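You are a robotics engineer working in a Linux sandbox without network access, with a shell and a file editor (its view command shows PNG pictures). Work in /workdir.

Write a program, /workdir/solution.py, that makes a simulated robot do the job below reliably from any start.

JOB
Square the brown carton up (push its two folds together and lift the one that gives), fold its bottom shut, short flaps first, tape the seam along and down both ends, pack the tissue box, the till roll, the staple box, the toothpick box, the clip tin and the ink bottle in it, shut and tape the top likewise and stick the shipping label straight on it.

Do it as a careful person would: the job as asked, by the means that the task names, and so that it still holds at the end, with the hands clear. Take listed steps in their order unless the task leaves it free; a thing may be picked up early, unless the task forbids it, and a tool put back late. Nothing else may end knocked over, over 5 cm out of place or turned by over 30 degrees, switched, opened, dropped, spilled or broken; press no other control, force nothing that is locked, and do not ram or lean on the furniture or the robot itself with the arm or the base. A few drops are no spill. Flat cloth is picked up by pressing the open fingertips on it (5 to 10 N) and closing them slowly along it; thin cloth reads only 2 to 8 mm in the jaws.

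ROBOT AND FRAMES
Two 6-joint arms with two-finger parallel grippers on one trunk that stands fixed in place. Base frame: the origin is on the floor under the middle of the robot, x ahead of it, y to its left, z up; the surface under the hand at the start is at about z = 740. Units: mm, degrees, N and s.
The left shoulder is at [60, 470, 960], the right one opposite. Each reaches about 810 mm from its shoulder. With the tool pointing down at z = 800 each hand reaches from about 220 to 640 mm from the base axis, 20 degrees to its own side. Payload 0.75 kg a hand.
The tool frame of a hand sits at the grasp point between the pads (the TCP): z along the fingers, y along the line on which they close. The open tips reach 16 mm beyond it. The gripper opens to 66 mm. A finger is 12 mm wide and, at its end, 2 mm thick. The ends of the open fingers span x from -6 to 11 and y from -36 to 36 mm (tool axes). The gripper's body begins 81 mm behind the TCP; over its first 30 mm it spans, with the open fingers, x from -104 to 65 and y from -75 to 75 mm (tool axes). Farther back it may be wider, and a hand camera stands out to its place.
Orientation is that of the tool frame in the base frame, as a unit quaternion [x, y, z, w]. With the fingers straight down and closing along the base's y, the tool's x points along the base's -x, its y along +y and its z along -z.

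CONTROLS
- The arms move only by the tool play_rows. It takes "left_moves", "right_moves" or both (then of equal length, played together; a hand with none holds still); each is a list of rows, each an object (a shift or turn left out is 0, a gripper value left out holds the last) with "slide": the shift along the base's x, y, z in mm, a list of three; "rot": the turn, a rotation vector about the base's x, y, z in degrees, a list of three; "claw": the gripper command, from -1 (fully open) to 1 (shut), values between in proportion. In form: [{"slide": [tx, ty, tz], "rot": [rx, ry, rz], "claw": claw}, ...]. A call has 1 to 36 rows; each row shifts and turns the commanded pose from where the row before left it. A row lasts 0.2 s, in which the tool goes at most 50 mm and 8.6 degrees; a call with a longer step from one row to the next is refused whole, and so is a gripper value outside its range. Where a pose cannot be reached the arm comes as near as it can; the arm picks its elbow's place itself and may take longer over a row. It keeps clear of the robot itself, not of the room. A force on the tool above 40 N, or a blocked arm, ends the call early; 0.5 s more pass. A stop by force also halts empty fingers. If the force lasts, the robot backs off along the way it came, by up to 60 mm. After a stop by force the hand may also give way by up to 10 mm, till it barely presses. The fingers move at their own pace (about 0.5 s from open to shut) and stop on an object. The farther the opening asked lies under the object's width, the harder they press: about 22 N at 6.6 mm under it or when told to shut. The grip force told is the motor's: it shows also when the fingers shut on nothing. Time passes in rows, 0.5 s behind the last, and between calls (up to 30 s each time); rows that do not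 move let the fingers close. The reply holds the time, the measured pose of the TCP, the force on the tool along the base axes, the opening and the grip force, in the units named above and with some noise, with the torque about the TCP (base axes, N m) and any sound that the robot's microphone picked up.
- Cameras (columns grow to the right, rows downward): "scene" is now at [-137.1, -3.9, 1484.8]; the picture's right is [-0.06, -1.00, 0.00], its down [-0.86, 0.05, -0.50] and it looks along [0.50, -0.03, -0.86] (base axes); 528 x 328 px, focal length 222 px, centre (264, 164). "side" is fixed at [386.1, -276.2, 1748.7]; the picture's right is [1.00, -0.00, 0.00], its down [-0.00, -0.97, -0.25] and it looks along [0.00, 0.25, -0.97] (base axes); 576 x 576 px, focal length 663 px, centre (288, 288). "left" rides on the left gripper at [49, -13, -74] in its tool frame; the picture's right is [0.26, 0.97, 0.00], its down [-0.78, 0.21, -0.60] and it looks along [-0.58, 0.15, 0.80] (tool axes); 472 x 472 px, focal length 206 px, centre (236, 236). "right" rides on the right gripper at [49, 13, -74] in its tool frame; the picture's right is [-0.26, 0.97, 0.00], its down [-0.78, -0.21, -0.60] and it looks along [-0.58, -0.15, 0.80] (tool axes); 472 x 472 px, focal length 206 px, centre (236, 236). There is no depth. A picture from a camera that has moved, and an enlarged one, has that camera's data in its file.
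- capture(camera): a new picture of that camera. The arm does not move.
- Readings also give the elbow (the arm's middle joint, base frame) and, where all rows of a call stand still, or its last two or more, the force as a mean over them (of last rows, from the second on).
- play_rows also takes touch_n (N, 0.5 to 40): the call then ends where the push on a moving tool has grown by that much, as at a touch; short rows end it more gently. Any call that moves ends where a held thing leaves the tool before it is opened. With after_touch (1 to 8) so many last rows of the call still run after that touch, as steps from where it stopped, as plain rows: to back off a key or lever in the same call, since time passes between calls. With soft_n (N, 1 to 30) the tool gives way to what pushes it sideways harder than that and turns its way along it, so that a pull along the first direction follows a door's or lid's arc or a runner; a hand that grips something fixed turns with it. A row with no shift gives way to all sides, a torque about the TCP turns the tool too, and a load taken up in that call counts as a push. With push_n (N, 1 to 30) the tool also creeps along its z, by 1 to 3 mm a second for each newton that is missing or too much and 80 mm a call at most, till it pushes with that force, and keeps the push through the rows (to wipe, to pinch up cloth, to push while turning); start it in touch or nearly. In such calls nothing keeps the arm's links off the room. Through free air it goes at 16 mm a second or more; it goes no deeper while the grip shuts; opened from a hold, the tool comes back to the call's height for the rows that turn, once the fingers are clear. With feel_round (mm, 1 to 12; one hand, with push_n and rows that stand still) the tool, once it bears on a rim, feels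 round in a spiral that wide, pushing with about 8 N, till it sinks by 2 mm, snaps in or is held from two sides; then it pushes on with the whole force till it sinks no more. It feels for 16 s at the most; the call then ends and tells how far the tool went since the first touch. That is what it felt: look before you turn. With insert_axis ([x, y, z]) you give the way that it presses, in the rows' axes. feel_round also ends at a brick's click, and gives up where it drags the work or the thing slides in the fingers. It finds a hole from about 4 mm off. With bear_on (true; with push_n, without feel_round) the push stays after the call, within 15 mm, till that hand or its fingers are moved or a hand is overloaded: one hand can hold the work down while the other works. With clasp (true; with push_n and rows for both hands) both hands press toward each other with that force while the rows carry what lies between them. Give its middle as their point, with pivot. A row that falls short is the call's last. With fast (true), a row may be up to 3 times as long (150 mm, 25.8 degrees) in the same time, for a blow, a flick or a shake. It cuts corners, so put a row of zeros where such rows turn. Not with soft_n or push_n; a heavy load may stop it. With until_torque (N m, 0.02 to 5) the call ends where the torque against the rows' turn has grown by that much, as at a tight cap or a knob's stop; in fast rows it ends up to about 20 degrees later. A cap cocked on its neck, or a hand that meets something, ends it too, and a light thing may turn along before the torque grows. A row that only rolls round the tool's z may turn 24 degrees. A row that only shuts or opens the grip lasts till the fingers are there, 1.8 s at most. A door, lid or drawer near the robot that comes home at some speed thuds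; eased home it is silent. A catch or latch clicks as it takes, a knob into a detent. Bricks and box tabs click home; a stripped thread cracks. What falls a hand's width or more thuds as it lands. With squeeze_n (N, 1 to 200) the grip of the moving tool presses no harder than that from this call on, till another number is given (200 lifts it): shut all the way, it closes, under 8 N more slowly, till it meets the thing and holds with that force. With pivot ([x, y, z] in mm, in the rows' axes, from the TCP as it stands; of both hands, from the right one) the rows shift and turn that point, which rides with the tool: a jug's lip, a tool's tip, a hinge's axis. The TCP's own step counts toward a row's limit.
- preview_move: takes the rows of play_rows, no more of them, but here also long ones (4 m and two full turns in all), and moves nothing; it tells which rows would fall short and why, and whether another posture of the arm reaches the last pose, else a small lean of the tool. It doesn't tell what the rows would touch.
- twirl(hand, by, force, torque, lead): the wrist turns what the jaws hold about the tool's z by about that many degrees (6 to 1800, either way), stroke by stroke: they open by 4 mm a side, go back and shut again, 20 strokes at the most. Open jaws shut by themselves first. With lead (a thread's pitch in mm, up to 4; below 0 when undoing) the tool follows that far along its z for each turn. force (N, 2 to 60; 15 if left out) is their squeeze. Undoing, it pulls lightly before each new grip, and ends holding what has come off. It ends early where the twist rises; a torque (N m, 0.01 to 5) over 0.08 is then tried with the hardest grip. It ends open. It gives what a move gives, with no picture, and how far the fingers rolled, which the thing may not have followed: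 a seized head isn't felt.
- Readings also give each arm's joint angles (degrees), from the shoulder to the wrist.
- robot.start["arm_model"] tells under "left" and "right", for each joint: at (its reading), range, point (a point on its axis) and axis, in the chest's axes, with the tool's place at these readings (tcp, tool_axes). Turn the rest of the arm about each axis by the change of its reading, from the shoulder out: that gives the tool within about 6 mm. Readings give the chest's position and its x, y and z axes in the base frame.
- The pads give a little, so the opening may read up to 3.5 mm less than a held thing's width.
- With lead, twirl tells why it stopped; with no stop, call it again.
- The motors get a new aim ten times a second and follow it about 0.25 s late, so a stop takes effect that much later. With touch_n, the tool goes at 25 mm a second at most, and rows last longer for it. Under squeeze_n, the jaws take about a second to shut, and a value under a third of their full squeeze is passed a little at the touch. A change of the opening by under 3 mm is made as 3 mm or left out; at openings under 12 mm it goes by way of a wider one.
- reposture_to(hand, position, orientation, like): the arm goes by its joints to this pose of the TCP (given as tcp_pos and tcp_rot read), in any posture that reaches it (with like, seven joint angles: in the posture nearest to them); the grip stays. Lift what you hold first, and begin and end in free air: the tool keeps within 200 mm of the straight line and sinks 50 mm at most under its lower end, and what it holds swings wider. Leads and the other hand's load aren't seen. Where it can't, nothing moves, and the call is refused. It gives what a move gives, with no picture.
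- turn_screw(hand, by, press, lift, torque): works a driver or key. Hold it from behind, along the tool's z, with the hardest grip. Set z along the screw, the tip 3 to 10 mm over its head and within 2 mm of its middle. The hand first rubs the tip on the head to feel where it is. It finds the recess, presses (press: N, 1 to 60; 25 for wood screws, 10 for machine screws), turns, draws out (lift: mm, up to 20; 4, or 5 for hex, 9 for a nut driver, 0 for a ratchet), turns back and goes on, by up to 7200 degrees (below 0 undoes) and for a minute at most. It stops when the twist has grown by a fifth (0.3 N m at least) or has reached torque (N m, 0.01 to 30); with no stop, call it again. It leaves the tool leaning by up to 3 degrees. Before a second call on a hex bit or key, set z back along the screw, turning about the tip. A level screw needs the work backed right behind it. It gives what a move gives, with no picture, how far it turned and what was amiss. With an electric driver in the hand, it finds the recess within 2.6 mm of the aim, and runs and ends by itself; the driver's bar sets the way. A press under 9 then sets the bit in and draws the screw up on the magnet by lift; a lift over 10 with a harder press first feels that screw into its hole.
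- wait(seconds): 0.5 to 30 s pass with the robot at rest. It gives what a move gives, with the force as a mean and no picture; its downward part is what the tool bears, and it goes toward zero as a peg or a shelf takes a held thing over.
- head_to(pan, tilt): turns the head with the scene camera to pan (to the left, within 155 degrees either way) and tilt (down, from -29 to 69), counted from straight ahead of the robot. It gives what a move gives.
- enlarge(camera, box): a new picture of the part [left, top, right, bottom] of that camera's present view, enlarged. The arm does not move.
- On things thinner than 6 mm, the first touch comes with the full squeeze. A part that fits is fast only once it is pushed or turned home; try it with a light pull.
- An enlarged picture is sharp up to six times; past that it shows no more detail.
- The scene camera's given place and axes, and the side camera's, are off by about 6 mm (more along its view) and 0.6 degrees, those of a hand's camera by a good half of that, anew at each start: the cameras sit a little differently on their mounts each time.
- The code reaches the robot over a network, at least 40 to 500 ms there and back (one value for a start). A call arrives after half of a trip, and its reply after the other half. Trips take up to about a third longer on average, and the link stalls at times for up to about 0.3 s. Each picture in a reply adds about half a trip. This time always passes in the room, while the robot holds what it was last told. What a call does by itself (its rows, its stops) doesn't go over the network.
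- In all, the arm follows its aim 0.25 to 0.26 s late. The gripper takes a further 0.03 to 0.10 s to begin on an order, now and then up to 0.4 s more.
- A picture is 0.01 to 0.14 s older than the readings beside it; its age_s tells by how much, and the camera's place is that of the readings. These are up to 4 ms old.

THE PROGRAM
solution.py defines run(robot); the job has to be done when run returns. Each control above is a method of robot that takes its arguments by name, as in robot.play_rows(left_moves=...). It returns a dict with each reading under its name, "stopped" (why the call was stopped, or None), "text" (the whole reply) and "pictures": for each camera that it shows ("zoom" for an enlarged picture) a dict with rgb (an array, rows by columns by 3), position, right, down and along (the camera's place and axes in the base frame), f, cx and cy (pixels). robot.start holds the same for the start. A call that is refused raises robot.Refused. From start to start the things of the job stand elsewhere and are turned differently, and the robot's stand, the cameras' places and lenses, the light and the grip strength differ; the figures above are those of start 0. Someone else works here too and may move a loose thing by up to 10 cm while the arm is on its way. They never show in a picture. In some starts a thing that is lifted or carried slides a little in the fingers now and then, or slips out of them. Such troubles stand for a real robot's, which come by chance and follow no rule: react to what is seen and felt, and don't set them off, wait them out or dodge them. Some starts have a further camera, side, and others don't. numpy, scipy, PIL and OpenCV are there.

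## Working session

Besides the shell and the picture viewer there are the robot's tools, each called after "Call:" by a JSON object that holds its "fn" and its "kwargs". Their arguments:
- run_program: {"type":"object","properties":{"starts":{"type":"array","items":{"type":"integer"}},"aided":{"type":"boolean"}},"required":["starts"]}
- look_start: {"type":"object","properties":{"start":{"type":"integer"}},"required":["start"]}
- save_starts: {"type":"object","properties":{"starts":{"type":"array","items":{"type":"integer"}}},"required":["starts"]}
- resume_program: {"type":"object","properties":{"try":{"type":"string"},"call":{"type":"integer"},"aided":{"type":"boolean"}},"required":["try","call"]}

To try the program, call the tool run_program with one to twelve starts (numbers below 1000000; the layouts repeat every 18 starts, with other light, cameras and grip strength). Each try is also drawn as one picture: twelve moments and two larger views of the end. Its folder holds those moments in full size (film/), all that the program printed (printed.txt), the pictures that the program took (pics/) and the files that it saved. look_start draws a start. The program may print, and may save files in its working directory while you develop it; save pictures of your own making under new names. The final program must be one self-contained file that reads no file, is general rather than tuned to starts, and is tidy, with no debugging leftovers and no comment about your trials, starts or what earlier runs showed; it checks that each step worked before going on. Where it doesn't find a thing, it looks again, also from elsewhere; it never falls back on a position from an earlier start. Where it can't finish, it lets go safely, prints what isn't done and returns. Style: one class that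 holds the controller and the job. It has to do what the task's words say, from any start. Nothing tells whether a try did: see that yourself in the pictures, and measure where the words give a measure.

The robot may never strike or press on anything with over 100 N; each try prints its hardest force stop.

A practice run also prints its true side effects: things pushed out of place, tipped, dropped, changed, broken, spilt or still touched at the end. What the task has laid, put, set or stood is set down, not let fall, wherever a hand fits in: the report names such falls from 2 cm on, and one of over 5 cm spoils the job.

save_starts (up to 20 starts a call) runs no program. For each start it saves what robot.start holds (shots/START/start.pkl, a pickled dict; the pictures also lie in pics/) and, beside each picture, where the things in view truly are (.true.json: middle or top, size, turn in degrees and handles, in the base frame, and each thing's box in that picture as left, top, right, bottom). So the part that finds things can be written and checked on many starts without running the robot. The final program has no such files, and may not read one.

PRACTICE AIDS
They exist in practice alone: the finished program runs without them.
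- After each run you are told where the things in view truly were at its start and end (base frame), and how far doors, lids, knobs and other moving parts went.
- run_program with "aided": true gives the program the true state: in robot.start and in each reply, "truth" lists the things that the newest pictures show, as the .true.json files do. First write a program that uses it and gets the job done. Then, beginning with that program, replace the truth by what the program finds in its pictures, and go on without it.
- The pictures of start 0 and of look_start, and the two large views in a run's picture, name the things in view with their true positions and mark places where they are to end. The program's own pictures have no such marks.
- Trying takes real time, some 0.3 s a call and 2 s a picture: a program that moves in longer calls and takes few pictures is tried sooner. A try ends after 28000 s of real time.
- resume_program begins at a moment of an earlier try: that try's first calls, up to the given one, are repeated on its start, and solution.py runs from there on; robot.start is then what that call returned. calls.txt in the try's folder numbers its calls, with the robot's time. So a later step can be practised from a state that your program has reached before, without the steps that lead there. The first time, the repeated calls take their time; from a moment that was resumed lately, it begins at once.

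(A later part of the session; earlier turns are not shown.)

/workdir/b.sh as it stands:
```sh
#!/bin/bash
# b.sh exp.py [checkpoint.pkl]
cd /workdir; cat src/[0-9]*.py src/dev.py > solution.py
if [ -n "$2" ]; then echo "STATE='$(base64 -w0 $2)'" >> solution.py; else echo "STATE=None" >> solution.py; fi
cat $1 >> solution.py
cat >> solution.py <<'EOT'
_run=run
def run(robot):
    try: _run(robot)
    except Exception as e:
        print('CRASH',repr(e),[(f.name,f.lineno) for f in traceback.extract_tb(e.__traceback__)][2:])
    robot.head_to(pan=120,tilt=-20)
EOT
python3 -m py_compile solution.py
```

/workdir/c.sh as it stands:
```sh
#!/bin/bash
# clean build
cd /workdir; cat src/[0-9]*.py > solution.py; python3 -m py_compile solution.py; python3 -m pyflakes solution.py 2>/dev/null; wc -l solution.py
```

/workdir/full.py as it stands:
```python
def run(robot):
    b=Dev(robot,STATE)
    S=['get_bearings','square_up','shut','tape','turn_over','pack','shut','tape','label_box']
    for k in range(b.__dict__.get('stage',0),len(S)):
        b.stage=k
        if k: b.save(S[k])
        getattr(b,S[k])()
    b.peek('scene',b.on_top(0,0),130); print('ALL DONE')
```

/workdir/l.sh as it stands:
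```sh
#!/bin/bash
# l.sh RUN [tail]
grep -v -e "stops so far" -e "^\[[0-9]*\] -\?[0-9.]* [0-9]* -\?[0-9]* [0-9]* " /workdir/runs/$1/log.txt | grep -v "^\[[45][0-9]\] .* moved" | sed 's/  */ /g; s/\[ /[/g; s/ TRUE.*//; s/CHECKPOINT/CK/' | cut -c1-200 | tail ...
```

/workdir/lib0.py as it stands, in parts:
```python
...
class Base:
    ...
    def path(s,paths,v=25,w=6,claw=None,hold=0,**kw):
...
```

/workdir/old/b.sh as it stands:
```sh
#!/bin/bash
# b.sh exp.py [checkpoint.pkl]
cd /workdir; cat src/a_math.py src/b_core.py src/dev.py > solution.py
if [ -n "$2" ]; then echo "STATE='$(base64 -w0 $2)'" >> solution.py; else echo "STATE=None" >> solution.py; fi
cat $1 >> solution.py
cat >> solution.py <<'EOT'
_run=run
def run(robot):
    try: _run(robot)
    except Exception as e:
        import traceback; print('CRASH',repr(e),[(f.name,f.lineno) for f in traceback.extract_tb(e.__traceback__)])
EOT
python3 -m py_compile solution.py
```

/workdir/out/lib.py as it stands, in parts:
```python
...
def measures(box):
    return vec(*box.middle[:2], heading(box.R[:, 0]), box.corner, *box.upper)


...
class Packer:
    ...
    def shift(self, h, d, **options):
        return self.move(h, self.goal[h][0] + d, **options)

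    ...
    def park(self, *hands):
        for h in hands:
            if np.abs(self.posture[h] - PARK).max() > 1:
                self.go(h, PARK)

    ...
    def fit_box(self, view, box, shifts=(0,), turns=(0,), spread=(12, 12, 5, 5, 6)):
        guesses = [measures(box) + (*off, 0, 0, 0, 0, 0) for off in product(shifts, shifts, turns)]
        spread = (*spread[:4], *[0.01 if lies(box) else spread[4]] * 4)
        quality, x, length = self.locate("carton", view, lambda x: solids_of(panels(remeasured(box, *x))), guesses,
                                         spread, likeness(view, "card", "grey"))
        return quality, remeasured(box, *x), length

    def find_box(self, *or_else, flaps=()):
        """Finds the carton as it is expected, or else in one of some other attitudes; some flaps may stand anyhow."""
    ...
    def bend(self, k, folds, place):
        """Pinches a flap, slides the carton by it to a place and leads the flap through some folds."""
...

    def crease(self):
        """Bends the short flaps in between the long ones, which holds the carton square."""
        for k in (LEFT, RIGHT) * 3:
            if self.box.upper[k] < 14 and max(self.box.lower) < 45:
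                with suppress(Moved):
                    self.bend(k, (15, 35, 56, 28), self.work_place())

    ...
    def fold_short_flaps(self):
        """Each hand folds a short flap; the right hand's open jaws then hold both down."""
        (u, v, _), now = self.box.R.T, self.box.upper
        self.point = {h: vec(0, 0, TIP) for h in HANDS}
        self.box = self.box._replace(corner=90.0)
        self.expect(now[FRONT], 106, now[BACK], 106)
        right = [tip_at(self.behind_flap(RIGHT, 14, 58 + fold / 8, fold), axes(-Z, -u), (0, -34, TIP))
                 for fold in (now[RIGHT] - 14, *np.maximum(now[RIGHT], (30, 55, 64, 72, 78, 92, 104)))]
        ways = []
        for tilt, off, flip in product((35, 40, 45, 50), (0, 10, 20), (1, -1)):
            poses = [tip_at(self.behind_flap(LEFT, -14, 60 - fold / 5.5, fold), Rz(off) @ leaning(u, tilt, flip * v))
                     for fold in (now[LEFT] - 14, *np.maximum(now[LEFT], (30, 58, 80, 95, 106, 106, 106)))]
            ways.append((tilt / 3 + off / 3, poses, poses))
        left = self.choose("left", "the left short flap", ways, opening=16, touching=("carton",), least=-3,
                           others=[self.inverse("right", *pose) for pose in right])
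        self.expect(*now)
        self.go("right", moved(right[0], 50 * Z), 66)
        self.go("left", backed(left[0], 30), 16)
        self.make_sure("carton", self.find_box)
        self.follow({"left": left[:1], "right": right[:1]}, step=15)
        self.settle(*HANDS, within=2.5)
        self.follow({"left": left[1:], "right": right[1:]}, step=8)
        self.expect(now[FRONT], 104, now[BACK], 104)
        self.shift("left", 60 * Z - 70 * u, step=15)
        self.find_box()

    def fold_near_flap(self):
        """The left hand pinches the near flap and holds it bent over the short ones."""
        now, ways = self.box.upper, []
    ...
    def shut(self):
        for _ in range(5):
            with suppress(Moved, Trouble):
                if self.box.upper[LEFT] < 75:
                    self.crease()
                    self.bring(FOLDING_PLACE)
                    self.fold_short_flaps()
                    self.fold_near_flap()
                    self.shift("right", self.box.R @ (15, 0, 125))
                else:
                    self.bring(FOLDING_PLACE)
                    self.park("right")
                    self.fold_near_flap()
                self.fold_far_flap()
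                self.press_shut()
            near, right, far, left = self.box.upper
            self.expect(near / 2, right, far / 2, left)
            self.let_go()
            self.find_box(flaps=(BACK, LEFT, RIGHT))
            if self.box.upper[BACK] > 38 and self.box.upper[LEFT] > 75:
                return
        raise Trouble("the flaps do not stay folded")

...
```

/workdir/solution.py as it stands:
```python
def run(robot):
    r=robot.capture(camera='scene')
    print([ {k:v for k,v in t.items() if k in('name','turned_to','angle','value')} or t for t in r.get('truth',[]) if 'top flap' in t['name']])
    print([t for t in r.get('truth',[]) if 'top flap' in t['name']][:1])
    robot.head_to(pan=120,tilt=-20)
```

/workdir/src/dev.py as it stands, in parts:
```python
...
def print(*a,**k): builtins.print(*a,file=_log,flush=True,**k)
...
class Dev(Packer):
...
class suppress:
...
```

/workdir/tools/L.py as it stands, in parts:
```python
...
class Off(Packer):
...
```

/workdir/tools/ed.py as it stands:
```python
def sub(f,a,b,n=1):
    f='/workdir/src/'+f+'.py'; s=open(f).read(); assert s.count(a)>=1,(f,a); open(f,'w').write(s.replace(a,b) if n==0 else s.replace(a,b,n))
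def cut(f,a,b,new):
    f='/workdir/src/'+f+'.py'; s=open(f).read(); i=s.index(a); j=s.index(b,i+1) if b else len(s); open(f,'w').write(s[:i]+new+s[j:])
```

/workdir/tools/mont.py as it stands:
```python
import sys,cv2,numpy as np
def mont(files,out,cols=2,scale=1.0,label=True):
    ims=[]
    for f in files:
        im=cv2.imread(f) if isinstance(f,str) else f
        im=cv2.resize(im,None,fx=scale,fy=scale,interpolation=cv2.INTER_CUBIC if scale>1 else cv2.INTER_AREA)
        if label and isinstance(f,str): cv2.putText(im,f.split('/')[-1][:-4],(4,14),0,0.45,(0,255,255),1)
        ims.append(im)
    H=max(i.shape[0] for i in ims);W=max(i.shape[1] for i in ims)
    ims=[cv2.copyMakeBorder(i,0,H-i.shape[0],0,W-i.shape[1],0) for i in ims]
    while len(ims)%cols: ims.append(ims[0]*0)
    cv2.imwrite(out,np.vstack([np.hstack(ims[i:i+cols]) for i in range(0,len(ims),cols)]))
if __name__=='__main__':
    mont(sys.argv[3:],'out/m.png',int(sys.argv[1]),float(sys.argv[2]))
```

```bash
cd /workdir && cat > tools/sf.py <<'E'
from L import *
fs=[f for r in ('154','153','148','135') for f in sorted(glob.glob(f'/workdir/runs/{r}_*/v_*_box.pkl'))]
prev=None; out=[]; pre=[]
for f in fs:
    try: s=Off(f)
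    except Exception as e: continue
    if 'box' not in s.__dict__: continue
    if s.box.upper[1]==104 and s.box.upper[3]==104 and prev is not None:
        now=prev.box.upper
        a=s.fit_box(s.view,s.box,(-8,8)); b=s.fit_box(s.view,s.box._replace(upper=now),(-8,8))
        out.append(f'{a[0]:.2f}/{b[0]:.2f}:{a[2]-b[2]:.0f}'); pre.append(f'{s.box.upper[0]:.1f},{s.box.upper[2]:.1f}')
    prev=s
print(*out); print(*pre)
E
cd tools && timeout 550 python3 sf.py
```

```text
0.67/0.62:100 0.62/0.48:360 0.66/0.60:161 0.60/0.47:412 0.67/0.61:157 0.64/0.56:169 0.61/0.56:98 0.64/0.56:109 0.65/0.61:112 0.64/0.52:375 0.66/0.58:267 0.65/0.53:349 0.70/0.62:200 0.66/0.53:201 0.67/0.62:137 0.62/0.53:198 0.65/0.60:153 0.63/0.53:307 0.67/0.59:227 0.64/0.52:299 0.66/0.63:86 0.59/0.51:173 0.64/0.57:226 0.62/0.48:405 0.68/0.62:171 0.63/0.56:201 0.66/0.61:152 0.64/0.59:180 0.64/0.59:159 0.68/0.61:113 0.66/0.58:241 0.66/0.63:112 0.66/0.61:176 0.64/0.54:230 0.67/0.60:219 0.62/0.53:265 0.67/0.60:197 0.63/0.52:339 0.56/0.52:131 0.64/0.56:282 0.65/0.52:439 0.67/0.62:151 0.63/0.59:89 0.65/0.55:235 0.68/0.61:210 0.64/0.52:319 0.65/0.62:83 0.60/0.48:316 0.64/0.62:90 0.63/0.53:289 0.65/0.61:134 0.64/0.53:338 0.65/0.60:155 0.64/0.52:371 0.68/0.61:150 0.63/0.55:116 0.69/0.63:183 0.67/0.54:177 0.66/0.62:93 0.58/0.49:246 0.68/0.63:99 0.62/0.55:178 0.66/0.61:180 0.64/0.52:137 0.67/0.62:116 0.66/0.53:312 0.59/0.58:17 0.61/0.50:287 0.71/0.64:219 0.65/0.57:143
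-1.7,0.7 1.6,0.5 -1.7,1.3 2.0,0.4 -0.3,0.9 1.8,1.0 0.4,0.9 0.5,0.8 -1.1,0.2 1.8,0.9 -1.5,0.6 1.9,0.8 -1.4,0.8 1.9,1.1 -0.4,0.3 2.2,-0.2 -1.3,-0.1 1.6,-0.0 -1.7,1.7 1.1,0.9 0.3,0.1 2.0,1.0 -0.3,1.7 1.7,0.4 -0.1,0.1 -0.2,0.6 -1.2,0.4 -1.4,0.6 -1.5,-0.2 -2.7,2.5 -2.0,1.2 -1.9,0.1 -1.7,0.3 1.3,0.4 -1.3,-0.7 1.6,-0.6 -1.2,0.1 1.6,0.2 -1.6,0.5 -1.2,0.4 1.8,0.4 -0.3,-1.0 -0.1,0.8 1.2,-0.0 -1.3,-0.4 1.7,1.3 -1.6,-0.9 1.2,-0.4 -1.5,0.4 1.9,0.2 -1.7,-0.2 1.5,0.5 -1.8,0.5 1.6,0.5 -1.6,2.0 1.0,0.2 -1.5,0.4 1.2,-0.0 -1.5,0.5 1.3,-0.3 0.3,0.0 2.2,0.5 -0.4,1.1 1.0,0.1 -1.9,-0.4 1.0,0.2 -0.4,0.4 0.9,0.6 -2.2,-0.8 1.5,-1.3
```

```bash
cd /workdir && python3 - <<'E'
import sys; sys.path.insert(0,'tools')
from ed import sub
sub('6_fold','''    def crease(self):''','''    def splay(self, beyond):
        """Bends long flaps outward that lean into the way of the standing short ones."""
        for k in (FRONT, BACK) * 2:
            if self.box.upper[k] > beyond and min(self.box.upper[LEFT], self.box.upper[RIGHT]) < 14:
                with suppress(Moved, NoWay):
                    self.bend(k, (-8, -20, -5), measures(self.box)[:3])

    def crease(self):''')
sub('6_fold','''        self.shift("left", 60 * Z - 70 * u, step=15)
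        self.find_box()
''','''        self.shift("left", 60 * Z - 70 * u, step=15)
        self.find_box(self.box._replace(upper=(now[FRONT], 0, now[BACK], 0)))
        if self.box.upper[LEFT] < 45:
            raise Moved("the short flaps do not fold")
''')
sub('6_fold','''        for _ in range(5):
            with suppress(Moved, Trouble):
                if self.box.upper[LEFT] < 75:
                    self.crease()
''','''        for lean in (3, -3, -3, -3, -3, -3):
            with suppress(Moved, Trouble):
                if self.box.upper[LEFT] < 75:
                    self.splay(lean)
                    self.crease()
''')
E
cat > e2.py <<'E'
def run(robot):
    b=Dev(robot,STATE)
    b.find_box()
    b.bend(K,(10,19,6),measures(b.box)[:3]); b.park('right'); b.find_box()
    sp=Dev.splay
    def f(s,x):
        print('splay',x)
        if not(SKIP and x>0): sp(s,x)
    Dev.splay=f
    b.shut()
    print('ALL DONE')
E
for s in 396 398 400 404 407; do grep -h "CHECKPOINT.*shut" runs/154_start$s/log.txt | tail -1; done
(echo "K=0;SKIP=0"; cat e2.py) > e3.py; ./b.sh e3.py runs/154_start404/ck_648.pkl
```

```text
CHECKPOINT 601 shut t=986
CHECKPOINT 571 shut t=1159
CHECKPOINT 616 shut t=1056
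CHECKPOINT 648 shut t=1029
CHECKPOINT 725 shut t=1112
```

Call:
{"fn": "resume_program", "kwargs": {"try": "154_start404", "call": 648, "aided": true}}

```text
start 404: the program ran to its end; ended at 1144 s after 67 calls; force stops 0; side effects: none; picture: runs/158_start404/film.png
truly, at the start (base frame, mm): tissue box middle [524.0, 239.0, 768.0], turned -23.0 degrees; brown carton inside top [447.0, -122.0, 823.0], turned -94.0 degrees; till roll middle [465.0, 95.0, 776.0], turned -113.0 degrees; staple box middle [435.0, 276.0, 761.0], turned -23.0 degrees; toothpick box middle [375.0, 132.0, 763.0], turned -23.0 degrees; clip tin middle [405.0, 204.0, 762.0], turned -113.0 degrees; ink bottle middle [495.0, 167.0, 779.0], turned -113.0 degrees; shipping label middle [601.0, 123.0, 823.0], turned -113.0 degrees; brown carton left bottom flap middle [406.0, -95.0, 748.0], turned to 0.0 degrees (shut 90.0, open 0.0); brown carton front bottom flap middle [400.0, -120.0, 742.0], turned to 0.0 degrees (shut 90.0, open 0.0); brown carton left wall middle [493.0, -100.0, 748.0], turned to 2.0 degrees (shut 90.0, open 0.0); brown carton back bottom flap middle [390.0, -279.0, 751.0], turned to 0.0 degrees (shut 90.0, open 0.0); brown carton back wall middle [481.0, -285.0, 751.0], turned to 178.0 degrees (shut 90.0, open 0.0); goods board middle [527.0, 154.0, 744.0], turned -113.0 degrees; brown carton left top flap middle [580.0, -106.0, 748.0], turned to 0.0 degrees (shut 90.0, open 0.0); brown carton front top flap middle [582.0, -131.0, 742.0], turned to 0.0 degrees (shut 90.0, open 0.0)
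truly, at the end (base frame, mm): brown carton middle [451.0, -208.0, 792.0], turned -89.0 degrees; tissue box middle [398.0, -266.0, 767.0], turned -41.0 degrees; brown carton inside top [370.0, -209.0, 748.0], turned -89.0 degrees; till roll middle [407.0, -152.0, 776.0], turned 90.0 degrees; staple box middle [340.0, -164.0, 760.0], turned 134.0 degrees; toothpick box middle [341.0, -165.0, 788.0], turned 134.0 degrees; clip tin middle [398.0, -265.0, 801.0], turned -21.0 degrees; ink bottle middle [323.0, -221.0, 775.0], turned -44.0 degrees; shipping label middle [601.0, 123.0, 823.0], turned -113.0 degrees; red tape gun middle [405.0, -492.0, 777.0], turned -6.0 degrees; tape gun board middle [421.0, -496.0, 744.0], turned -97.0 degrees; brown carton right top flap middle [370.0, -278.0, 840.0], turned to 88.5 degrees (shut 90.0, open 0.0); brown carton right wall middle [372.0, -319.0, 792.0], turned to 88.0 degrees (shut 90.0, open 0.0); brown carton back top flap middle [316.0, -216.0, 873.0], turned to 43.4 degrees (shut 90.0, open 0.0); brown carton front top flap middle [423.0, -208.0, 872.0], turned to 44.5 degrees (shut 90.0, open 0.0); brown carton back wall middle [288.0, -216.0, 792.0], turned to 92.0 degrees (shut 90.0, open 0.0)
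truly, parts that move: brown carton left bottom flap turns from 90 (shut) to 0 (open) degrees: 0 at the start, 0 to 97.4 on the way, 89.7 at the end; brown carton front bottom flap turns from 90 (shut) to 0 (open) degrees: 0 at the start, -2.1 to 90.3 on the way, 90 at the end; brown carton left wall turns from 90 (shut) to 0 (open) degrees: 2 at the start, 2 to 135 on the way, 88 at the end; brown carton back bottom flap turns from 90 (shut) to 0 (open) degrees: 0 at the start, -7.1 to 90.3 on the way, 90 at the end; brown carton back wall turns from 90 (shut) to 0 (open) degrees: 178 at the start, 45 to 178 on the way, 92 at the end; brown carton left top flap turns from 90 (shut) to 0 (open) degrees: 0 at the start, -1.7 to 100.8 on the way, 88.5 at the end; brown carton front top flap turns from 90 (shut) to 0 (open) degrees: 0 at the start, -6.2 to 90.3 on the way, 44.5 at the end; brown carton back top flap turns from 90 (shut) to 0 (open) degrees: 0 at the start, -1.5 to 89 on the way, 43.4 at the end
```

```bash
cd /workdir && ./l.sh 158_start404 | grep -v "finds no way"
```

```text
[656] release | r e=[3 -2 -1] r=0 f=[-3 -1 3] op=3
[661] box U [428 -271 -94 92 2 0 2 0] q=0.64 off [4 2 0 2] err [-2 -1 0 0 1 0 1 0] dz -0
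splay 3
[669] release | r e=[3 -5 0] r=1 f=[-2 0 3] op=3
[674] box U [384 -207 -77 92 2 0 1 -1] q=0.58 off [-1 -7 -2 2] err [0 -1 0 0 0 0 0 0] dz -1
[699] box U [379 -209 -81 92 62 88 16 82] q=0.60x6 off [-5 -5 -5 0] err [0 -1 0 0 0 -1 1 -5] dz -3
[701] box U [367 -214 -88 92 61 90 28 80] q=0.67x6 off [-12 -5 -6 0] err [0 -1 0 0 0 1 0 -8] dz -1
[703] box U [366 -214 -88 92 61 93 48 85] q=0.67x6 off [-1 -1 -1 0] err [-1 0 0 0 1 4 0 -4] dz -0
[705] box U [366 -214 -89 92 61 94 66 85] q=0.66x6 off [0 0 0 0] err [0 0 0 0 0 94 1 -4] dz -0
[705] release | l e=[-1 0 1] r=1 f=[5 1 -3] op=4
[714] box U [369 -213 -89 92 46 91 45 86] q=0.72x16 off [3 1 -1 0] err [0 -1 0 0 2 2 1 86] dz -0
ALL DONE
```

```bash
cd /workdir && sed -i 's/(10,19,6)/(15,32,10)/' e2.py && python3 - <<'E'
import sys; sys.path.insert(0,'tools')
from ed import sub
sub('6_fold','(-8, -20, -5)','(-12, -28, -6)')
E
(echo "K=0;SKIP=1"; cat e2.py) > e3.py; ./b.sh e3.py runs/154_start404/ck_648.pkl
```

```text
(no output)
```

Call:
{"fn": "resume_program", "kwargs": {"try": "154_start404", "call": 648, "aided": true}}

```text
start 404: the program ran to its end; ended at 1271 s after 141 calls; force stops 1, the hardest at 40 N; side effects: none; picture: runs/159_start404/film.png
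truly, at the start (base frame, mm): tissue box middle [524.0, 239.0, 768.0], turned -23.0 degrees; brown carton inside top [447.0, -122.0, 823.0], turned -94.0 degrees; till roll middle [465.0, 95.0, 776.0], turned -113.0 degrees; staple box middle [435.0, 276.0, 761.0], turned -23.0 degrees; toothpick box middle [375.0, 132.0, 763.0], turned -23.0 degrees; clip tin middle [405.0, 204.0, 762.0], turned -113.0 degrees; ink bottle middle [495.0, 167.0, 779.0], turned -113.0 degrees; shipping label middle [601.0, 123.0, 823.0], turned -113.0 degrees; brown carton left bottom flap middle [406.0, -95.0, 748.0], turned to 0.0 degrees (shut 90.0, open 0.0); brown carton front bottom flap middle [400.0, -120.0, 742.0], turned to 0.0 degrees (shut 90.0, open 0.0); brown carton left wall middle [493.0, -100.0, 748.0], turned to 2.0 degrees (shut 90.0, open 0.0); brown carton back bottom flap middle [390.0, -279.0, 751.0], turned to 0.0 degrees (shut 90.0, open 0.0); brown carton back wall middle [481.0, -285.0, 751.0], turned to 178.0 degrees (shut 90.0, open 0.0); goods board middle [527.0, 154.0, 744.0], turned -113.0 degrees; brown carton left top flap middle [580.0, -106.0, 748.0], turned to 0.0 degrees (shut 90.0, open 0.0); brown carton front top flap middle [582.0, -131.0, 742.0], turned to 0.0 degrees (shut 90.0, open 0.0)
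truly, at the end (base frame, mm): brown carton middle [448.0, -211.0, 792.0], turned -90.0 degrees; tissue box middle [393.0, -267.0, 767.0], turned -43.0 degrees; till roll middle [404.0, -154.0, 776.0], turned 89.0 degrees; staple box middle [337.0, -164.0, 760.0], turned 133.0 degrees; toothpick box middle [338.0, -165.0, 788.0], turned 133.0 degrees; clip tin middle [393.0, -266.0, 801.0], turned -22.0 degrees; ink bottle middle [319.0, -221.0, 775.0], turned -45.0 degrees; shipping label middle [601.0, 123.0, 823.0], turned -113.0 degrees; red tape gun middle [405.0, -492.0, 777.0], turned -6.0 degrees; tape gun board middle [421.0, -496.0, 744.0], turned -97.0 degrees; brown carton right top flap middle [365.0, -279.0, 840.0], turned to 88.5 degrees (shut 90.0, open 0.0); brown carton right wall middle [366.0, -320.0, 792.0], turned to 87.9 degrees (shut 90.0, open 0.0); brown carton back top flap middle [313.0, -216.0, 872.0], turned to 44.1 degrees (shut 90.0, open 0.0); brown carton front top flap middle [420.0, -211.0, 872.0], turned to 44.4 degrees (shut 90.0, open 0.0); brown carton right bottom flap middle [365.0, -279.0, 745.0], turned to 89.7 degrees (shut 90.0, open 0.0); brown carton back wall middle [284.0, -216.0, 792.0], turned to 92.1 degrees (shut 90.0, open 0.0)
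truly, parts that move: brown carton left bottom flap turns from 90 (shut) to 0 (open) degrees: 0 at the start, 0 to 89.9 on the way, 89.7 at the end; brown carton front bottom flap turns from 90 (shut) to 0 (open) degrees: 0 at the start, 0 to 90.2 on the way, 90 at the end; brown carton left wall turns from 90 (shut) to 0 (open) degrees: 2 at the start, 2 to 88 on the way, 87.9 at the end; brown carton back bottom flap turns from 90 (shut) to 0 (open) degrees: 0 at the start, 0 to 90.2 on the way, 90 at the end; brown carton back wall turns from 90 (shut) to 0 (open) degrees: 178 at the start, 92.1 to 178 on the way, 92.1 at the end; brown carton left top flap turns from 90 (shut) to 0 (open) degrees: 0 at the start, -4.6 to 100.4 on the way, 88.5 at the end; brown carton front top flap turns from 90 (shut) to 0 (open) degrees: 0 at the start, -4.7 to 90.3 on the way, 44.4 at the end; brown carton right top flap turns from 90 (shut) to 0 (open) degrees: 0 at the start, 0 to 103.4 on the way, 88.5 at the end
```

```bash
cd /workdir && ./l.sh 159_start404
```

```text
[655] release | r e=[2 -2 -1] r=0 f=[-1 0 0] op=3
splay 3
[668] release | r e=[5 -5 0] r=1 f=[-2 -1 4] op=3
[673] box U [387 -206 -77 92 8 1 1 -1] q=0.56 off [2 -6 -2 2] err [0 -1 0 0 1 1 0 0] dz -0
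 [682] STOP stopped in row 10 (left hand): the force on the tool passed its limit at 40 N (the readings are from after the
[682] RESYNC left [3.6 5.4 -3.3 8.2 -4.7 -6.7]
[682] RESYNC right [9.1 8.4 0.5 4.3 -10.1 3.9]
[684] box U [402 -216 -80 92 8 3 1 2] q=0.55x2 off [16 -11 -2 0] err [0 -1 0 0 1 1 0 0] dz -0
 ABORT suppressed the short flaps do not fold ['shut', 'fold_short_flaps']
[688] box U [402 -216 -80 92 7 2 1 2] q=0.57x16 off [0 0 0 0] err [0 -1 0 0 0 0 0 2] dz -0
splay -3
[695] release | r e=[1 -2 -2] r=1 f=[2 1 -1] op=3
[708] release | r e=[-1 2 -2] r=1 f=[2 1 0] op=3
[720] release | r e=[-2 -2 -3] r=1 f=[2 2 -2] op=3
[725] box U [393 -217 -81 92 -2 2 -1 2] q=0.62 off [-6 0 0 2] err [-1 -1 0 0 0 0 0 1] dz -0
[732] release | r e=[-1 2 -1] r=1 f=[1 0 1] op=3
[744] release | r e=[8 -5 -2] r=1 f=[-3 -1 -2] op=3
[749] box U [390 -207 -77 92 -1 2 0 -1] q=0.58 off [5 -7 -2 2] err [0 -1 0 0 1 0 1 0] dz -0
[773] box U [381 -209 -82 92 62 88 14 82] q=0.61x6 off [-9 -5 -5 0] err [0 -1 0 0 0 -1 1 -5] dz -3
[775] box U [368 -214 -89 92 61 90 22 82] q=0.67x6 off [-14 -5 -7 0] err [0 -1 0 0 0 1 0 -5] dz -1
[777] box U [366 -214 -89 92 60 91 43 84] q=0.65x6 off [-1 0 0 0] err [0 0 0 0 -1 2 0 -5] dz -0
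[779] box U [366 -214 -89 92 60 90 64 85] q=0.67x6 off [0 -1 0 0] err [0 -1 0 0 -1 1 1 -4] dz -0
[779] release | l e=[-4 -1 2] r=1 f=[3 7 0] op=4
[788] box U [366 -214 -90 92 47 90 45 86] q=0.73x16 off [0 0 -1 0] err [-1 -1 0 0 2 2 1 86] dz -0
ALL DONE
```

```bash
cd /workdir && python3 - <<'E'
import sys; sys.path.insert(0,'tools')
from ed import sub
sub('6_fold','for k in (FRONT, BACK) * 2:','for k in (FRONT, BACK):')
sub('6_fold','for lean in (3, -3, -3, -3, -3, -3):','for again in range(6):')
sub('6_fold','self.splay(lean)','self.splay(-5 if again else 3)')
E
cat > s.sh <<'E'
#!/bin/bash
# s.sh RUN : short summary of a batch
cd /workdir; for d in runs/$1_*; do echo "== ${d#*start}: $(grep -h -e "tape [0-9]" -e "^label q" -e ABORT -e STOP -e CRASH -e "ALL DONE" -e "prise.*False" -e HEARD -e MOVED $d/log.txt | grep -v "finds no way" | sed 's/stopped in row//; s/: the held thing left.*/ left/; s/: the force on the tool passed its limit at \([0-9]*\) N.*/ \1 N/; s/tape 9\{21\}/T/; s/^ *//; s/ hand)/)/; s/ABORT suppressed/A:/' | cut -c1-120 | tr '\n' ';') nw=$(grep -c 'finds no way' $d/log.txt)"; done
E
./c.sh; cp solution.py old/clean_v4.py; ./b.sh full.py
```

```text
2293 solution.py
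```

Call:
{"fn": "run_program", "kwargs": {"starts": [510,511,512,513,514,515,516,517,523,520,521,518], "aided": true}}

```text
start 510: the program ran to its end; ended at 1344 s after 838 calls; force stops 0; side effects: none; picture: runs/160_start510/film.png
truly, at the start (base frame, mm): brown carton middle [451.0, -121.0, 742.0], turned -82.0 degrees; tissue box middle [427.0, 228.0, 768.0], turned 2.0 degrees; brown carton inside top [407.0, -127.0, 823.0], turned -82.0 degrees; till roll middle [433.0, 73.0, 776.0], turned -88.0 degrees; staple box middle [330.0, 225.0, 761.0], turned 2.0 degrees; toothpick box middle [336.0, 69.0, 763.0], turned 2.0 degrees; clip tin middle [333.0, 147.0, 762.0], turned -88.0 degrees; ink bottle middle [430.0, 150.0, 779.0], turned -88.0 degrees; shipping label middle [545.0, 155.0, 823.0], turned -88.0 degrees; brown carton left bottom flap middle [361.0, -108.0, 748.0], turned to 0.0 degrees (shut 90.0, open 0.0); goods board middle [465.0, 152.0, 744.0], turned -88.0 degrees; brown carton front bottom flap middle [361.0, -133.0, 742.0], turned to 0.0 degrees (shut 90.0, open 0.0); label feeder middle [571.0, 156.0, 785.0], turned -88.0 degrees; brown carton left wall middle [448.0, -96.0, 748.0], turned to 2.0 degrees (shut 90.0, open 0.0); brown carton back bottom flap middle [383.0, -292.0, 751.0], turned to 0.0 degrees (shut 90.0, open 0.0); brown carton left top flap middle [534.0, -84.0, 748.0], turned to 0.0 degrees (shut 90.0, open 0.0)
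truly, at the end (base frame, mm): brown carton middle [448.0, -203.0, 792.0], turned -90.0 degrees; tissue box middle [393.0, -260.0, 767.0], turned -43.0 degrees; brown carton inside top [367.0, -203.0, 748.0], turned -90.0 degrees; till roll middle [405.0, -145.0, 776.0], turned -106.0 degrees; staple box middle [338.0, -158.0, 760.0], turned -47.0 degrees; toothpick box middle [339.0, -156.0, 788.0], turned 133.0 degrees; clip tin middle [393.0, -260.0, 801.0], turned 168.0 degrees; ink bottle middle [317.0, -212.0, 775.0], turned -42.0 degrees; shipping label middle [326.0, -190.0, 845.0], turned -180.0 degrees; red tape gun middle [421.0, -488.0, 777.0], turned 0.0 degrees; tape gun board middle [438.0, -490.0, 744.0], turned -91.0 degrees; brown carton right top flap middle [365.0, -272.0, 839.0], turned to 90.0 degrees (shut 90.0, open 0.0); brown carton right wall middle [367.0, -312.0, 792.0], turned to 87.9 degrees (shut 90.0, open 0.0); brown carton back top flap middle [325.0, -208.0, 843.0], turned to 90.2 degrees (shut 90.0, open 0.0); brown carton front top flap middle [408.0, -203.0, 843.0], turned to 90.2 degrees (shut 90.0, open 0.0); brown carton back wall middle [285.0, -208.0, 792.0], turned to 92.1 degrees (shut 90.0, open 0.0)
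truly, parts that move: brown carton left bottom flap turns from 90 (shut) to 0 (open) degrees: 0 at the start, 0 to 101.3 on the way, 89.7 at the end; brown carton front bottom flap turns from 90 (shut) to 0 (open) degrees: 0 at the start, -1.5 to 90.3 on the way, 90 at the end; brown carton left wall turns from 90 (shut) to 0 (open) degrees: 2 at the start, 2 to 135 on the way, 87.9 at the end; brown carton back bottom flap turns from 90 (shut) to 0 (open) degrees: 0 at the start, -6.8 to 90.3 on the way, 90 at the end; brown carton left top flap turns from 90 (shut) to 0 (open) degrees: 0 at the start, -2.3 to 100.2 on the way, 89.9 at the end; brown carton back wall turns from 90 (shut) to 0 (open) degrees: 178 at the start, 45 to 178 on the way, 92.1 at the end; brown carton right bottom flap turns from 90 (shut) to 0 (open) degrees: -0 at the start, -0 to 101.9 on the way, 89.8 at the end; brown carton front top flap turns from 90 (shut) to 0 (open) degrees: 0 at the start, -5.3 to 90.3 on the way, 90.2 at the end

start 511: the program ran to its end; ended at 1662 s after 879 calls; force stops 0; side effects: none; picture: runs/160_start511/film.png
truly, at the start (base frame, mm): tissue box middle [421.0, 195.0, 768.0], turned 68.0 degrees; brown carton inside top [458.0, -129.0, 823.0], turned -98.0 degrees; till roll middle [565.0, 136.0, 776.0], turned -22.0 degrees; staple box middle [384.0, 105.0, 761.0], turned 68.0 degrees; toothpick box middle [529.0, 46.0, 763.0], turned 68.0 degrees; clip tin middle [456.0, 76.0, 762.0], turned -22.0 degrees; ink bottle middle [493.0, 166.0, 779.0], turned -22.0 degrees; shipping label middle [536.0, 272.0, 823.0], turned -22.0 degrees; goods board middle [506.0, 198.0, 744.0], turned -22.0 degrees; brown carton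 left bottom flap middle [419.0, -99.0, 748.0], turned to 0.0 degrees (shut 90.0, open 0.0); brown carton front bottom flap middle [412.0, -123.0, 742.0], turned to 0.0 degrees (shut 90.0, open 0.0); brown carton back bottom flap middle [390.0, -282.0, 751.0], turned to 0.0 degrees (shut 90.0, open 0.0); label feeder middle [546.0, 296.0, 785.0], turned -22.0 degrees; brown carton left wall middle [506.0, -111.0, 748.0], turned to 2.0 degrees (shut 90.0, open 0.0); brown carton back wall middle [481.0, -294.0, 751.0], turned to 178.0 degrees (shut 90.0, open 0.0); brown carton left top flap middle [593.0, -123.0, 748.0], turned to 0.0 degrees (shut 90.0, open 0.0)
truly, at the end (base frame, mm): brown carton middle [467.0, -207.0, 792.0], turned -88.0 degrees; tissue box middle [417.0, -263.0, 767.0], turned 139.0 degrees; brown carton inside top [385.0, -209.0, 748.0], turned -88.0 degrees; till roll middle [426.0, -148.0, 776.0], turned -97.0 degrees; staple box middle [357.0, -159.0, 760.0], turned 135.0 degrees; toothpick box middle [360.0, -163.0, 788.0], turned 135.0 degrees; clip tin middle [417.0, -265.0, 801.0], turned 18.0 degrees; ink bottle middle [336.0, -220.0, 775.0], turned 48.0 degrees; shipping label middle [344.0, -189.0, 845.0], turned -177.0 degrees; red tape gun middle [456.0, -514.0, 777.0], turned -10.0 degrees; tape gun board middle [466.0, -519.0, 744.0], turned -100.0 degrees; brown carton right top flap middle [387.0, -276.0, 839.0], turned to 90.0 degrees (shut 90.0, open 0.0); brown carton right wall middle [389.0, -317.0, 792.0], turned to 89.7 degrees (shut 90.0, open 0.0); brown carton back top flap middle [344.0, -212.0, 843.0], turned to 90.3 degrees (shut 90.0, open 0.0); brown carton front top flap middle [426.0, -208.0, 843.0], turned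 to 90.2 degrees (shut 90.0, open 0.0); brown carton back wall middle [303.0, -213.0, 792.0], turned to 90.3 degrees (shut 90.0, open 0.0)
truly, parts that move: brown carton left bottom flap turns from 90 (shut) to 0 (open) degrees: 0 at the start, -0.1 to 98.6 on the way, 89.7 at the end; brown carton front bottom flap turns from 90 (shut) to 0 (open) degrees: 0 at the start, -1.5 to 90.3 on the way, 90 at the end; brown carton back bottom flap turns from 90 (shut) to 0 (open) degrees: 0 at the start, -7.5 to 90.3 on the way, 90 at the end; brown carton left wall turns from 90 (shut) to 0 (open) degrees: 2 at the start, 2 to 135 on the way, 89.7 at the end; brown carton back wall turns from 90 (shut) to 0 (open) degrees: 178 at the start, 45 to 178 on the way, 90.3 at the end; brown carton left top flap turns from 90 (shut) to 0 (open) degrees: 0 at the start, -2.3 to 97.7 on the way, 90 at the end; brown carton right bottom flap turns from 90 (shut) to 0 (open) degrees: -0 at the start, -0.2 to 105.6 on the way, 89.8 at the end; brown carton front top flap turns from 90 (shut) to 0 (open) degrees: 0 at the start, -9 to 90.3 on the way, 90.2 at the end

start 512: the program ran to its end; ended at 1353 s after 859 calls; force stops 0; side effects: none; picture: runs/160_start512/film.png
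truly, at the start (base frame, mm): tissue box middle [524.0, 239.0, 768.0], turned -23.0 degrees; brown carton inside top [447.0, -123.0, 823.0], turned -94.0 degrees; till roll middle [465.0, 95.0, 776.0], turned -113.0 degrees; staple box middle [435.0, 276.0, 761.0], turned -23.0 degrees; toothpick box middle [375.0, 132.0, 763.0], turned -23.0 degrees; clip tin middle [405.0, 204.0, 762.0], turned -113.0 degrees; ink bottle middle [495.0, 167.0, 779.0], turned -113.0 degrees; shipping label middle [601.0, 123.0, 823.0], turned -113.0 degrees; goods board middle [527.0, 154.0, 744.0], turned -113.0 degrees; brown carton left bottom flap middle [406.0, -95.0, 748.0], turned to 0.0 degrees (shut 90.0, open 0.0); brown carton front bottom flap middle [400.0, -120.0, 742.0], turned to 0.0 degrees (shut 90.0, open 0.0); brown carton left wall middle [493.0, -100.0, 748.0], turned to 2.0 degrees (shut 90.0, open 0.0); label feeder middle [625.0, 113.0, 785.0], turned -113.0 degrees; brown carton back bottom flap middle [390.0, -279.0, 751.0], turned to 0.0 degrees (shut 90.0, open 0.0); brown carton back wall middle [481.0, -285.0, 751.0], turned to 178.0 degrees (shut 90.0, open 0.0); brown carton left top flap middle [580.0, -106.0, 748.0], turned to 0.0 degrees (shut 90.0, open 0.0)
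truly, at the end (base frame, mm): brown carton middle [458.0, -199.0, 792.0], turned -86.0 degrees; tissue box middle [407.0, -259.0, 767.0], turned -39.0 degrees; brown carton inside top [376.0, -206.0, 748.0], turned -86.0 degrees; till roll middle [411.0, -143.0, 776.0], turned 93.0 degrees; staple box middle [347.0, -158.0, 760.0], turned 137.0 degrees; toothpick box middle [347.0, -161.0, 788.0], turned 137.0 degrees; clip tin middle [407.0, -257.0, 801.0], turned -12.0 degrees; ink bottle middle [320.0, -216.0, 775.0], turned -140.0 degrees; shipping label middle [331.0, -184.0, 845.0], turned -176.0 degrees; red tape gun middle [402.0, -491.0, 777.0], turned -7.0 degrees; tape gun board middle [420.0, -496.0, 744.0], turned -97.0 degrees; brown carton right top flap middle [381.0, -273.0, 839.0], turned to 90.0 degrees (shut 90.0, open 0.0); brown carton right wall middle [384.0, -313.0, 792.0], turned to 89.1 degrees (shut 90.0, open 0.0); brown carton back top flap middle [335.0, -211.0, 843.0], turned to 90.2 degrees (shut 90.0, open 0.0); brown carton front top flap middle [417.0, -202.0, 843.0], turned to 90.2 degrees (shut 90.0, open 0.0); brown carton back wall middle [294.0, -214.0, 792.0], turned to 90.9 degrees (shut 90.0, open 0.0)
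truly, parts that move: brown carton left bottom flap turns from 90 (shut) to 0 (open) degrees: 0 at the start, 0 to 96.9 on the way, 89.7 at the end; brown carton front bottom flap turns from 90 (shut) to 0 (open) degrees: 0 at the start, -2.1 to 90.3 on the way, 90 at the end; brown carton left wall turns from 90 (shut) to 0 (open) degrees: 2 at the start, 2 to 135 on the way, 89.1 at the end; brown carton back bottom flap turns from 90 (shut) to 0 (open) degrees: 0 at the start, -6.9 to 90.3 on the way, 90 at the end; brown carton back wall turns from 90 (shut) to 0 (open) degrees: 178 at the start, 45 to 178 on the way, 90.9 at the end; brown carton left top flap turns from 90 (shut) to 0 (open) degrees: 0 at the start, -3.7 to 94 on the way, 90 at the end; brown carton right bottom flap turns from 90 (shut) to 0 (open) degrees: -0 at the start, -0 to 102.9 on the way, 89.8 at the end; brown carton front top flap turns from 90 (shut) to 0 (open) degrees: 0 at the start, -6.2 to 90.3 on the way, 90.2 at the end

start 513: the program ran to its end; ended at 1268 s after 646 calls; force stops 0; side effects: tc ink was dropped, not set down; ink bottle was let fall 8 cm into its place; picture: runs/160_start513/film.png
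truly, at the start (base frame, mm): brown carton middle [448.0, -75.0, 742.0], turned -72.0 degrees; tissue box middle [557.0, 157.0, 768.0], turned -172.0 degrees; brown carton inside top [406.0, -89.0, 823.0], turned -72.0 degrees; till roll middle [536.0, 312.0, 776.0], turned 98.0 degrees; staple box middle [653.0, 170.0, 761.0], turned -172.0 degrees; toothpick box middle [632.0, 325.0, 763.0], turned -172.0 degrees; clip tin middle [642.0, 247.0, 762.0], turned 98.0 degrees; ink bottle middle [546.0, 234.0, 779.0], turned 98.0 degrees; shipping label middle [432.0, 219.0, 823.0], turned 98.0 degrees; brown carton left bottom flap middle [357.0, -79.0, 748.0], turned to 0.0 degrees (shut 90.0, open 0.0); brown carton front bottom flap middle [362.0, -104.0, 742.0], turned to 0.0 degrees (shut 90.0, open 0.0); label feeder middle [407.0, 216.0, 785.0], turned 98.0 degrees; brown carton left wall middle [440.0, -51.0, 748.0], turned to 2.0 degrees (shut 90.0, open 0.0); brown carton back bottom flap middle [412.0, -256.0, 751.0], turned to 0.0 degrees (shut 90.0, open 0.0); brown carton left top flap middle [523.0, -24.0, 748.0], turned to 0.0 degrees (shut 90.0, open 0.0); brown carton front top flap middle [535.0, -46.0, 742.0], turned to 0.0 degrees (shut 90.0, open 0.0)
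truly, at the end (base frame, mm): brown carton middle [498.0, -257.0, 792.0], turned -95.0 degrees; tissue box middle [440.0, -306.0, 767.0], turned -49.0 degrees; brown carton inside top [416.0, -249.0, 748.0], turned -95.0 degrees; till roll middle [461.0, -194.0, 776.0], turned -65.0 degrees; staple box middle [395.0, -201.0, 760.0], turned -52.0 degrees; toothpick box middle [396.0, -200.0, 788.0], turned 127.0 degrees; clip tin middle [437.0, -308.0, 801.0], turned -90.0 degrees; ink bottle middle [498.0, 219.0, 764.0], turned 111.0 degrees; shipping label middle [432.0, 219.0, 823.0], turned 98.0 degrees; brown carton right top flap middle [406.0, -357.0, 880.0], turned to 0.0 degrees (shut 90.0, open 0.0); red tape gun middle [409.0, -472.0, 777.0], turned -2.0 degrees; brown carton right wall middle [406.0, -357.0, 792.0], turned to 88.9 degrees (shut 90.0, open 0.0); tape gun board middle [423.0, -476.0, 744.0], turned -92.0 degrees; brown carton back top flap middle [335.0, -244.0, 884.0], turned to 1.1 degrees (shut 90.0, open 0.0); brown carton front top flap middle [498.0, -257.0, 884.0], turned to 0.2 degrees (shut 90.0, open 0.0); brown carton right bottom flap middle [409.0, -316.0, 746.0], turned to 89.9 degrees (shut 90.0, open 0.0)
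truly, parts that move: brown carton left bottom flap turns from 90 (shut) to 0 (open) degrees: 0 at the start, -0.2 to 104.7 on the way, 89.9 at the end; brown carton front bottom flap turns from 90 (shut) to 0 (open) degrees: 0 at the start, -1 to 90.3 on the way, 90.2 at the end; brown carton left wall turns from 90 (shut) to 0 (open) degrees: 2 at the start, 2 to 135 on the way, 88.9 at the end; brown carton back bottom flap turns from 90 (shut) to 0 (open) degrees: 0 at the start, -6.5 to 90.3 on the way, 90.1 at the end; brown carton left top flap turns from 90 (shut) to 0 (open) degrees: 0 at the start, -1.1 to 0 on the way, -1 at the end; brown carton front top flap turns from 90 (shut) to 0 (open) degrees: 0 at the start, -6.4 to 1 on the way, 0.2 at the end; brown carton back wall turns from 90 (shut) to 0 (open) degrees: 178 at the start, 45 to 178 on the way, 91.1 at the end; brown carton back top flap turns from 90 (shut) to 0 (open) degrees: 0 at the start, 0 to 1.5 on the way, 1.1 at the end

start 514: the program ran to its end; ended at 1550 s after 862 calls; force stops 0; side effects: none; picture: runs/160_start514/film.png
truly, at the start (base frame, mm): tissue box middle [453.0, 236.0, 768.0], turned 7.0 degrees; brown carton inside top [436.0, -119.0, 823.0], turned -101.0 degrees; till roll middle [473.0, 81.0, 776.0], turned -83.0 degrees; staple box middle [357.0, 224.0, 761.0], turned 7.0 degrees; toothpick box middle [377.0, 69.0, 763.0], turned 7.0 degrees; clip tin middle [367.0, 146.0, 762.0], turned -83.0 degrees; ink bottle middle [463.0, 159.0, 779.0], turned -83.0 degrees; shipping label middle [577.0, 173.0, 823.0], turned -83.0 degrees; brown carton left bottom flap middle [399.0, -87.0, 748.0], turned to 0.0 degrees (shut 90.0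, open 0.0); brown carton front bottom flap middle [390.0, -110.0, 742.0], turned to 0.0 degrees (shut 90.0, open 0.0); goods board middle [498.0, 163.0, 744.0], turned -83.0 degrees; brown carton left wall middle [484.0, -103.0, 748.0], turned to 2.0 degrees (shut 90.0, open 0.0); brown carton back bottom flap middle [359.0, -267.0, 751.0], turned to 0.0 degrees (shut 90.0, open 0.0); label feeder middle [603.0, 176.0, 785.0], turned -83.0 degrees; brown carton back wall middle [449.0, -285.0, 751.0], turned to 178.0 degrees (shut 90.0, open 0.0); brown carton left top flap middle [570.0, -120.0, 748.0], turned to 0.0 degrees (shut 90.0, open 0.0)
truly, at the end (base frame, mm): brown carton middle [442.0, -202.0, 792.0], turned -90.0 degrees; tissue box middle [384.0, -259.0, 767.0], turned -43.0 degrees; brown carton inside top [360.0, -203.0, 748.0], turned -90.0 degrees; till roll middle [398.0, -143.0, 776.0], turned -100.0 degrees; staple box middle [338.0, -157.0, 760.0], turned 133.0 degrees; toothpick box middle [332.0, -161.0, 788.0], turned 134.0 degrees; clip tin middle [386.0, -257.0, 801.0], turned 174.0 degrees; ink bottle middle [310.0, -210.0, 775.0], turned -32.0 degrees; shipping label middle [317.0, -191.0, 845.0], turned -180.0 degrees; red tape gun middle [433.0, -469.0, 777.0], turned -10.0 degrees; brown carton right top flap middle [359.0, -272.0, 839.0], turned to 90.0 degrees (shut 90.0, open 0.0); tape gun board middle [444.0, -477.0, 744.0], turned -100.0 degrees; brown carton right wall middle [361.0, -313.0, 792.0], turned to 87.9 degrees (shut 90.0, open 0.0); brown carton back top flap middle [319.0, -209.0, 843.0], turned to 90.3 degrees (shut 90.0, open 0.0); brown carton front top flap middle [401.0, -203.0, 843.0], turned to 90.2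 degrees (shut 90.0, open 0.0); brown carton back wall middle [278.0, -209.0, 792.0], turned to 92.1 degrees (shut 90.0, open 0.0)
truly, parts that move: brown carton left bottom flap turns from 90 (shut) to 0 (open) degrees: 0 at the start, 0 to 94.8 on the way, 89.7 at the end; brown carton front bottom flap turns from 90 (shut) to 0 (open) degrees: 0 at the start, -1.5 to 90.3 on the way, 90 at the end; brown carton left wall turns from 90 (shut) to 0 (open) degrees: 2 at the start, 2 to 135 on the way, 87.9 at the end; brown carton back bottom flap turns from 90 (shut) to 0 (open) degrees: 0 at the start, -6.5 to 90.3 on the way, 90 at the end; brown carton back wall turns from 90 (shut) to 0 (open) degrees: 178 at the start, 45 to 178 on the way, 92.1 at the end; brown carton left top flap turns from 90 (shut) to 0 (open) degrees: 0 at the start, -1.7 to 98.7 on the way, 90 at the end; brown carton back top flap turns from 90 (shut) to 0 (open) degrees: 0 at the start, -1.6 to 90.3 on the way, 90.3 at the end; brown carton right bottom flap turns from 90 (shut) to 0 (open) degrees: -0 at the start, -0.1 to 103.4 on the way, 89.7 at the end

start 515: the program ran to its end; ended at 1541 s after 968 calls; force stops 0; side effects: none; picture: runs/160_start515/film.png
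truly, at the start (base frame, mm): brown carton middle [515.0, -139.0, 742.0], turned -98.0 degrees; tissue box middle [579.0, 96.0, 768.0], turned -159.0 degrees; brown carton inside top [471.0, -133.0, 823.0], turned -98.0 degrees; till roll middle [523.0, 242.0, 776.0], turned 111.0 degrees; staple box middle [670.0, 131.0, 761.0], turned -159.0 degrees; toothpick box middle [614.0, 276.0, 763.0], turned -159.0 degrees; clip tin middle [642.0, 204.0, 762.0], turned 111.0 degrees; ink bottle middle [551.0, 169.0, 779.0], turned 111.0 degrees; shipping label middle [444.0, 128.0, 823.0], turned 111.0 degrees; brown carton left bottom flap middle [432.0, -103.0, 748.0], turned to 0.0 degrees (shut 90.0, open 0.0); brown carton front bottom flap middle [425.0, -127.0, 742.0], turned to 0.0 degrees (shut 90.0, open 0.0); brown carton back bottom flap middle [403.0, -286.0, 751.0], turned to 0.0 degrees (shut 90.0, open 0.0); brown carton left wall middle [519.0, -115.0, 748.0], turned to 2.0 degrees (shut 90.0, open 0.0); label feeder middle [420.0, 119.0, 785.0], turned 111.0 degrees; brown carton back wall middle [494.0, -298.0, 751.0], turned to 178.0 degrees (shut 90.0, open 0.0); brown carton left top flap middle [605.0, -126.0, 748.0], turned to 0.0 degrees (shut 90.0, open 0.0)
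truly, at the end (base frame, mm): brown carton middle [453.0, -206.0, 792.0], turned -90.0 degrees; tissue box middle [401.0, -261.0, 767.0], turned 137.0 degrees; brown carton inside top [371.0, -207.0, 748.0], turned -90.0 degrees; till roll middle [408.0, -150.0, 776.0], turned 94.0 degrees; staple box middle [346.0, -160.0, 760.0], turned 133.0 degrees; toothpick box middle [344.0, -160.0, 788.0], turned -47.0 degrees; clip tin middle [396.0, -263.0, 801.0], turned -169.0 degrees; ink bottle middle [320.0, -217.0, 775.0], turned -164.0 degrees; shipping label middle [330.0, -175.0, 845.0], turned -180.0 degrees; red tape gun middle [439.0, -547.0, 777.0], turned 1.0 degrees; tape gun board middle [458.0, -551.0, 744.0], turned -90.0 degrees; brown carton right top flap middle [370.0, -276.0, 839.0], turned to 90.0 degrees (shut 90.0, open 0.0); brown carton right wall middle [371.0, -316.0, 792.0], turned to 88.0 degrees (shut 90.0, open 0.0); brown carton back top flap middle [330.0, -212.0, 843.0], turned to 90.3 degrees (shut 90.0, open 0.0); brown carton front top flap middle [412.0, -207.0, 843.0], turned to 90.2 degrees (shut 90.0, open 0.0); brown carton back wall middle [289.0, -212.0, 792.0], turned to 92.0 degrees (shut 90.0, open 0.0)
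truly, parts that move: brown carton left bottom flap turns from 90 (shut) to 0 (open) degrees: 0 at the start, 0 to 99.7 on the way, 89.7 at the end; brown carton front bottom flap turns from 90 (shut) to 0 (open) degrees: 0 at the start, -1.5 to 90.3 on the way, 90 at the end; brown carton back bottom flap turns from 90 (shut) to 0 (open) degrees: 0 at the start, -8.3 to 90.3 on the way, 90 at the end; brown carton left wall turns from 90 (shut) to 0 (open) degrees: 2 at the start, 2 to 135 on the way, 88 at the end; brown carton back wall turns from 90 (shut) to 0 (open) degrees: 178 at the start, 45 to 178 on the way, 92 at the end; brown carton left top flap turns from 90 (shut) to 0 (open) degrees: 0 at the start, -2.6 to 98 on the way, 90 at the end; brown carton right bottom flap turns from 90 (shut) to 0 (open) degrees: -0 at the start, -0 to 105.1 on the way, 89.8 at the end; brown carton front top flap turns from 90 (shut) to 0 (open) degrees: 0 at the start, -7.1 to 90.3 on the way, 90.2 at the end

start 516: the program ran to its end; ended at 1340 s after 800 calls; force stops 0; side effects: none; picture: runs/160_start516/film.png
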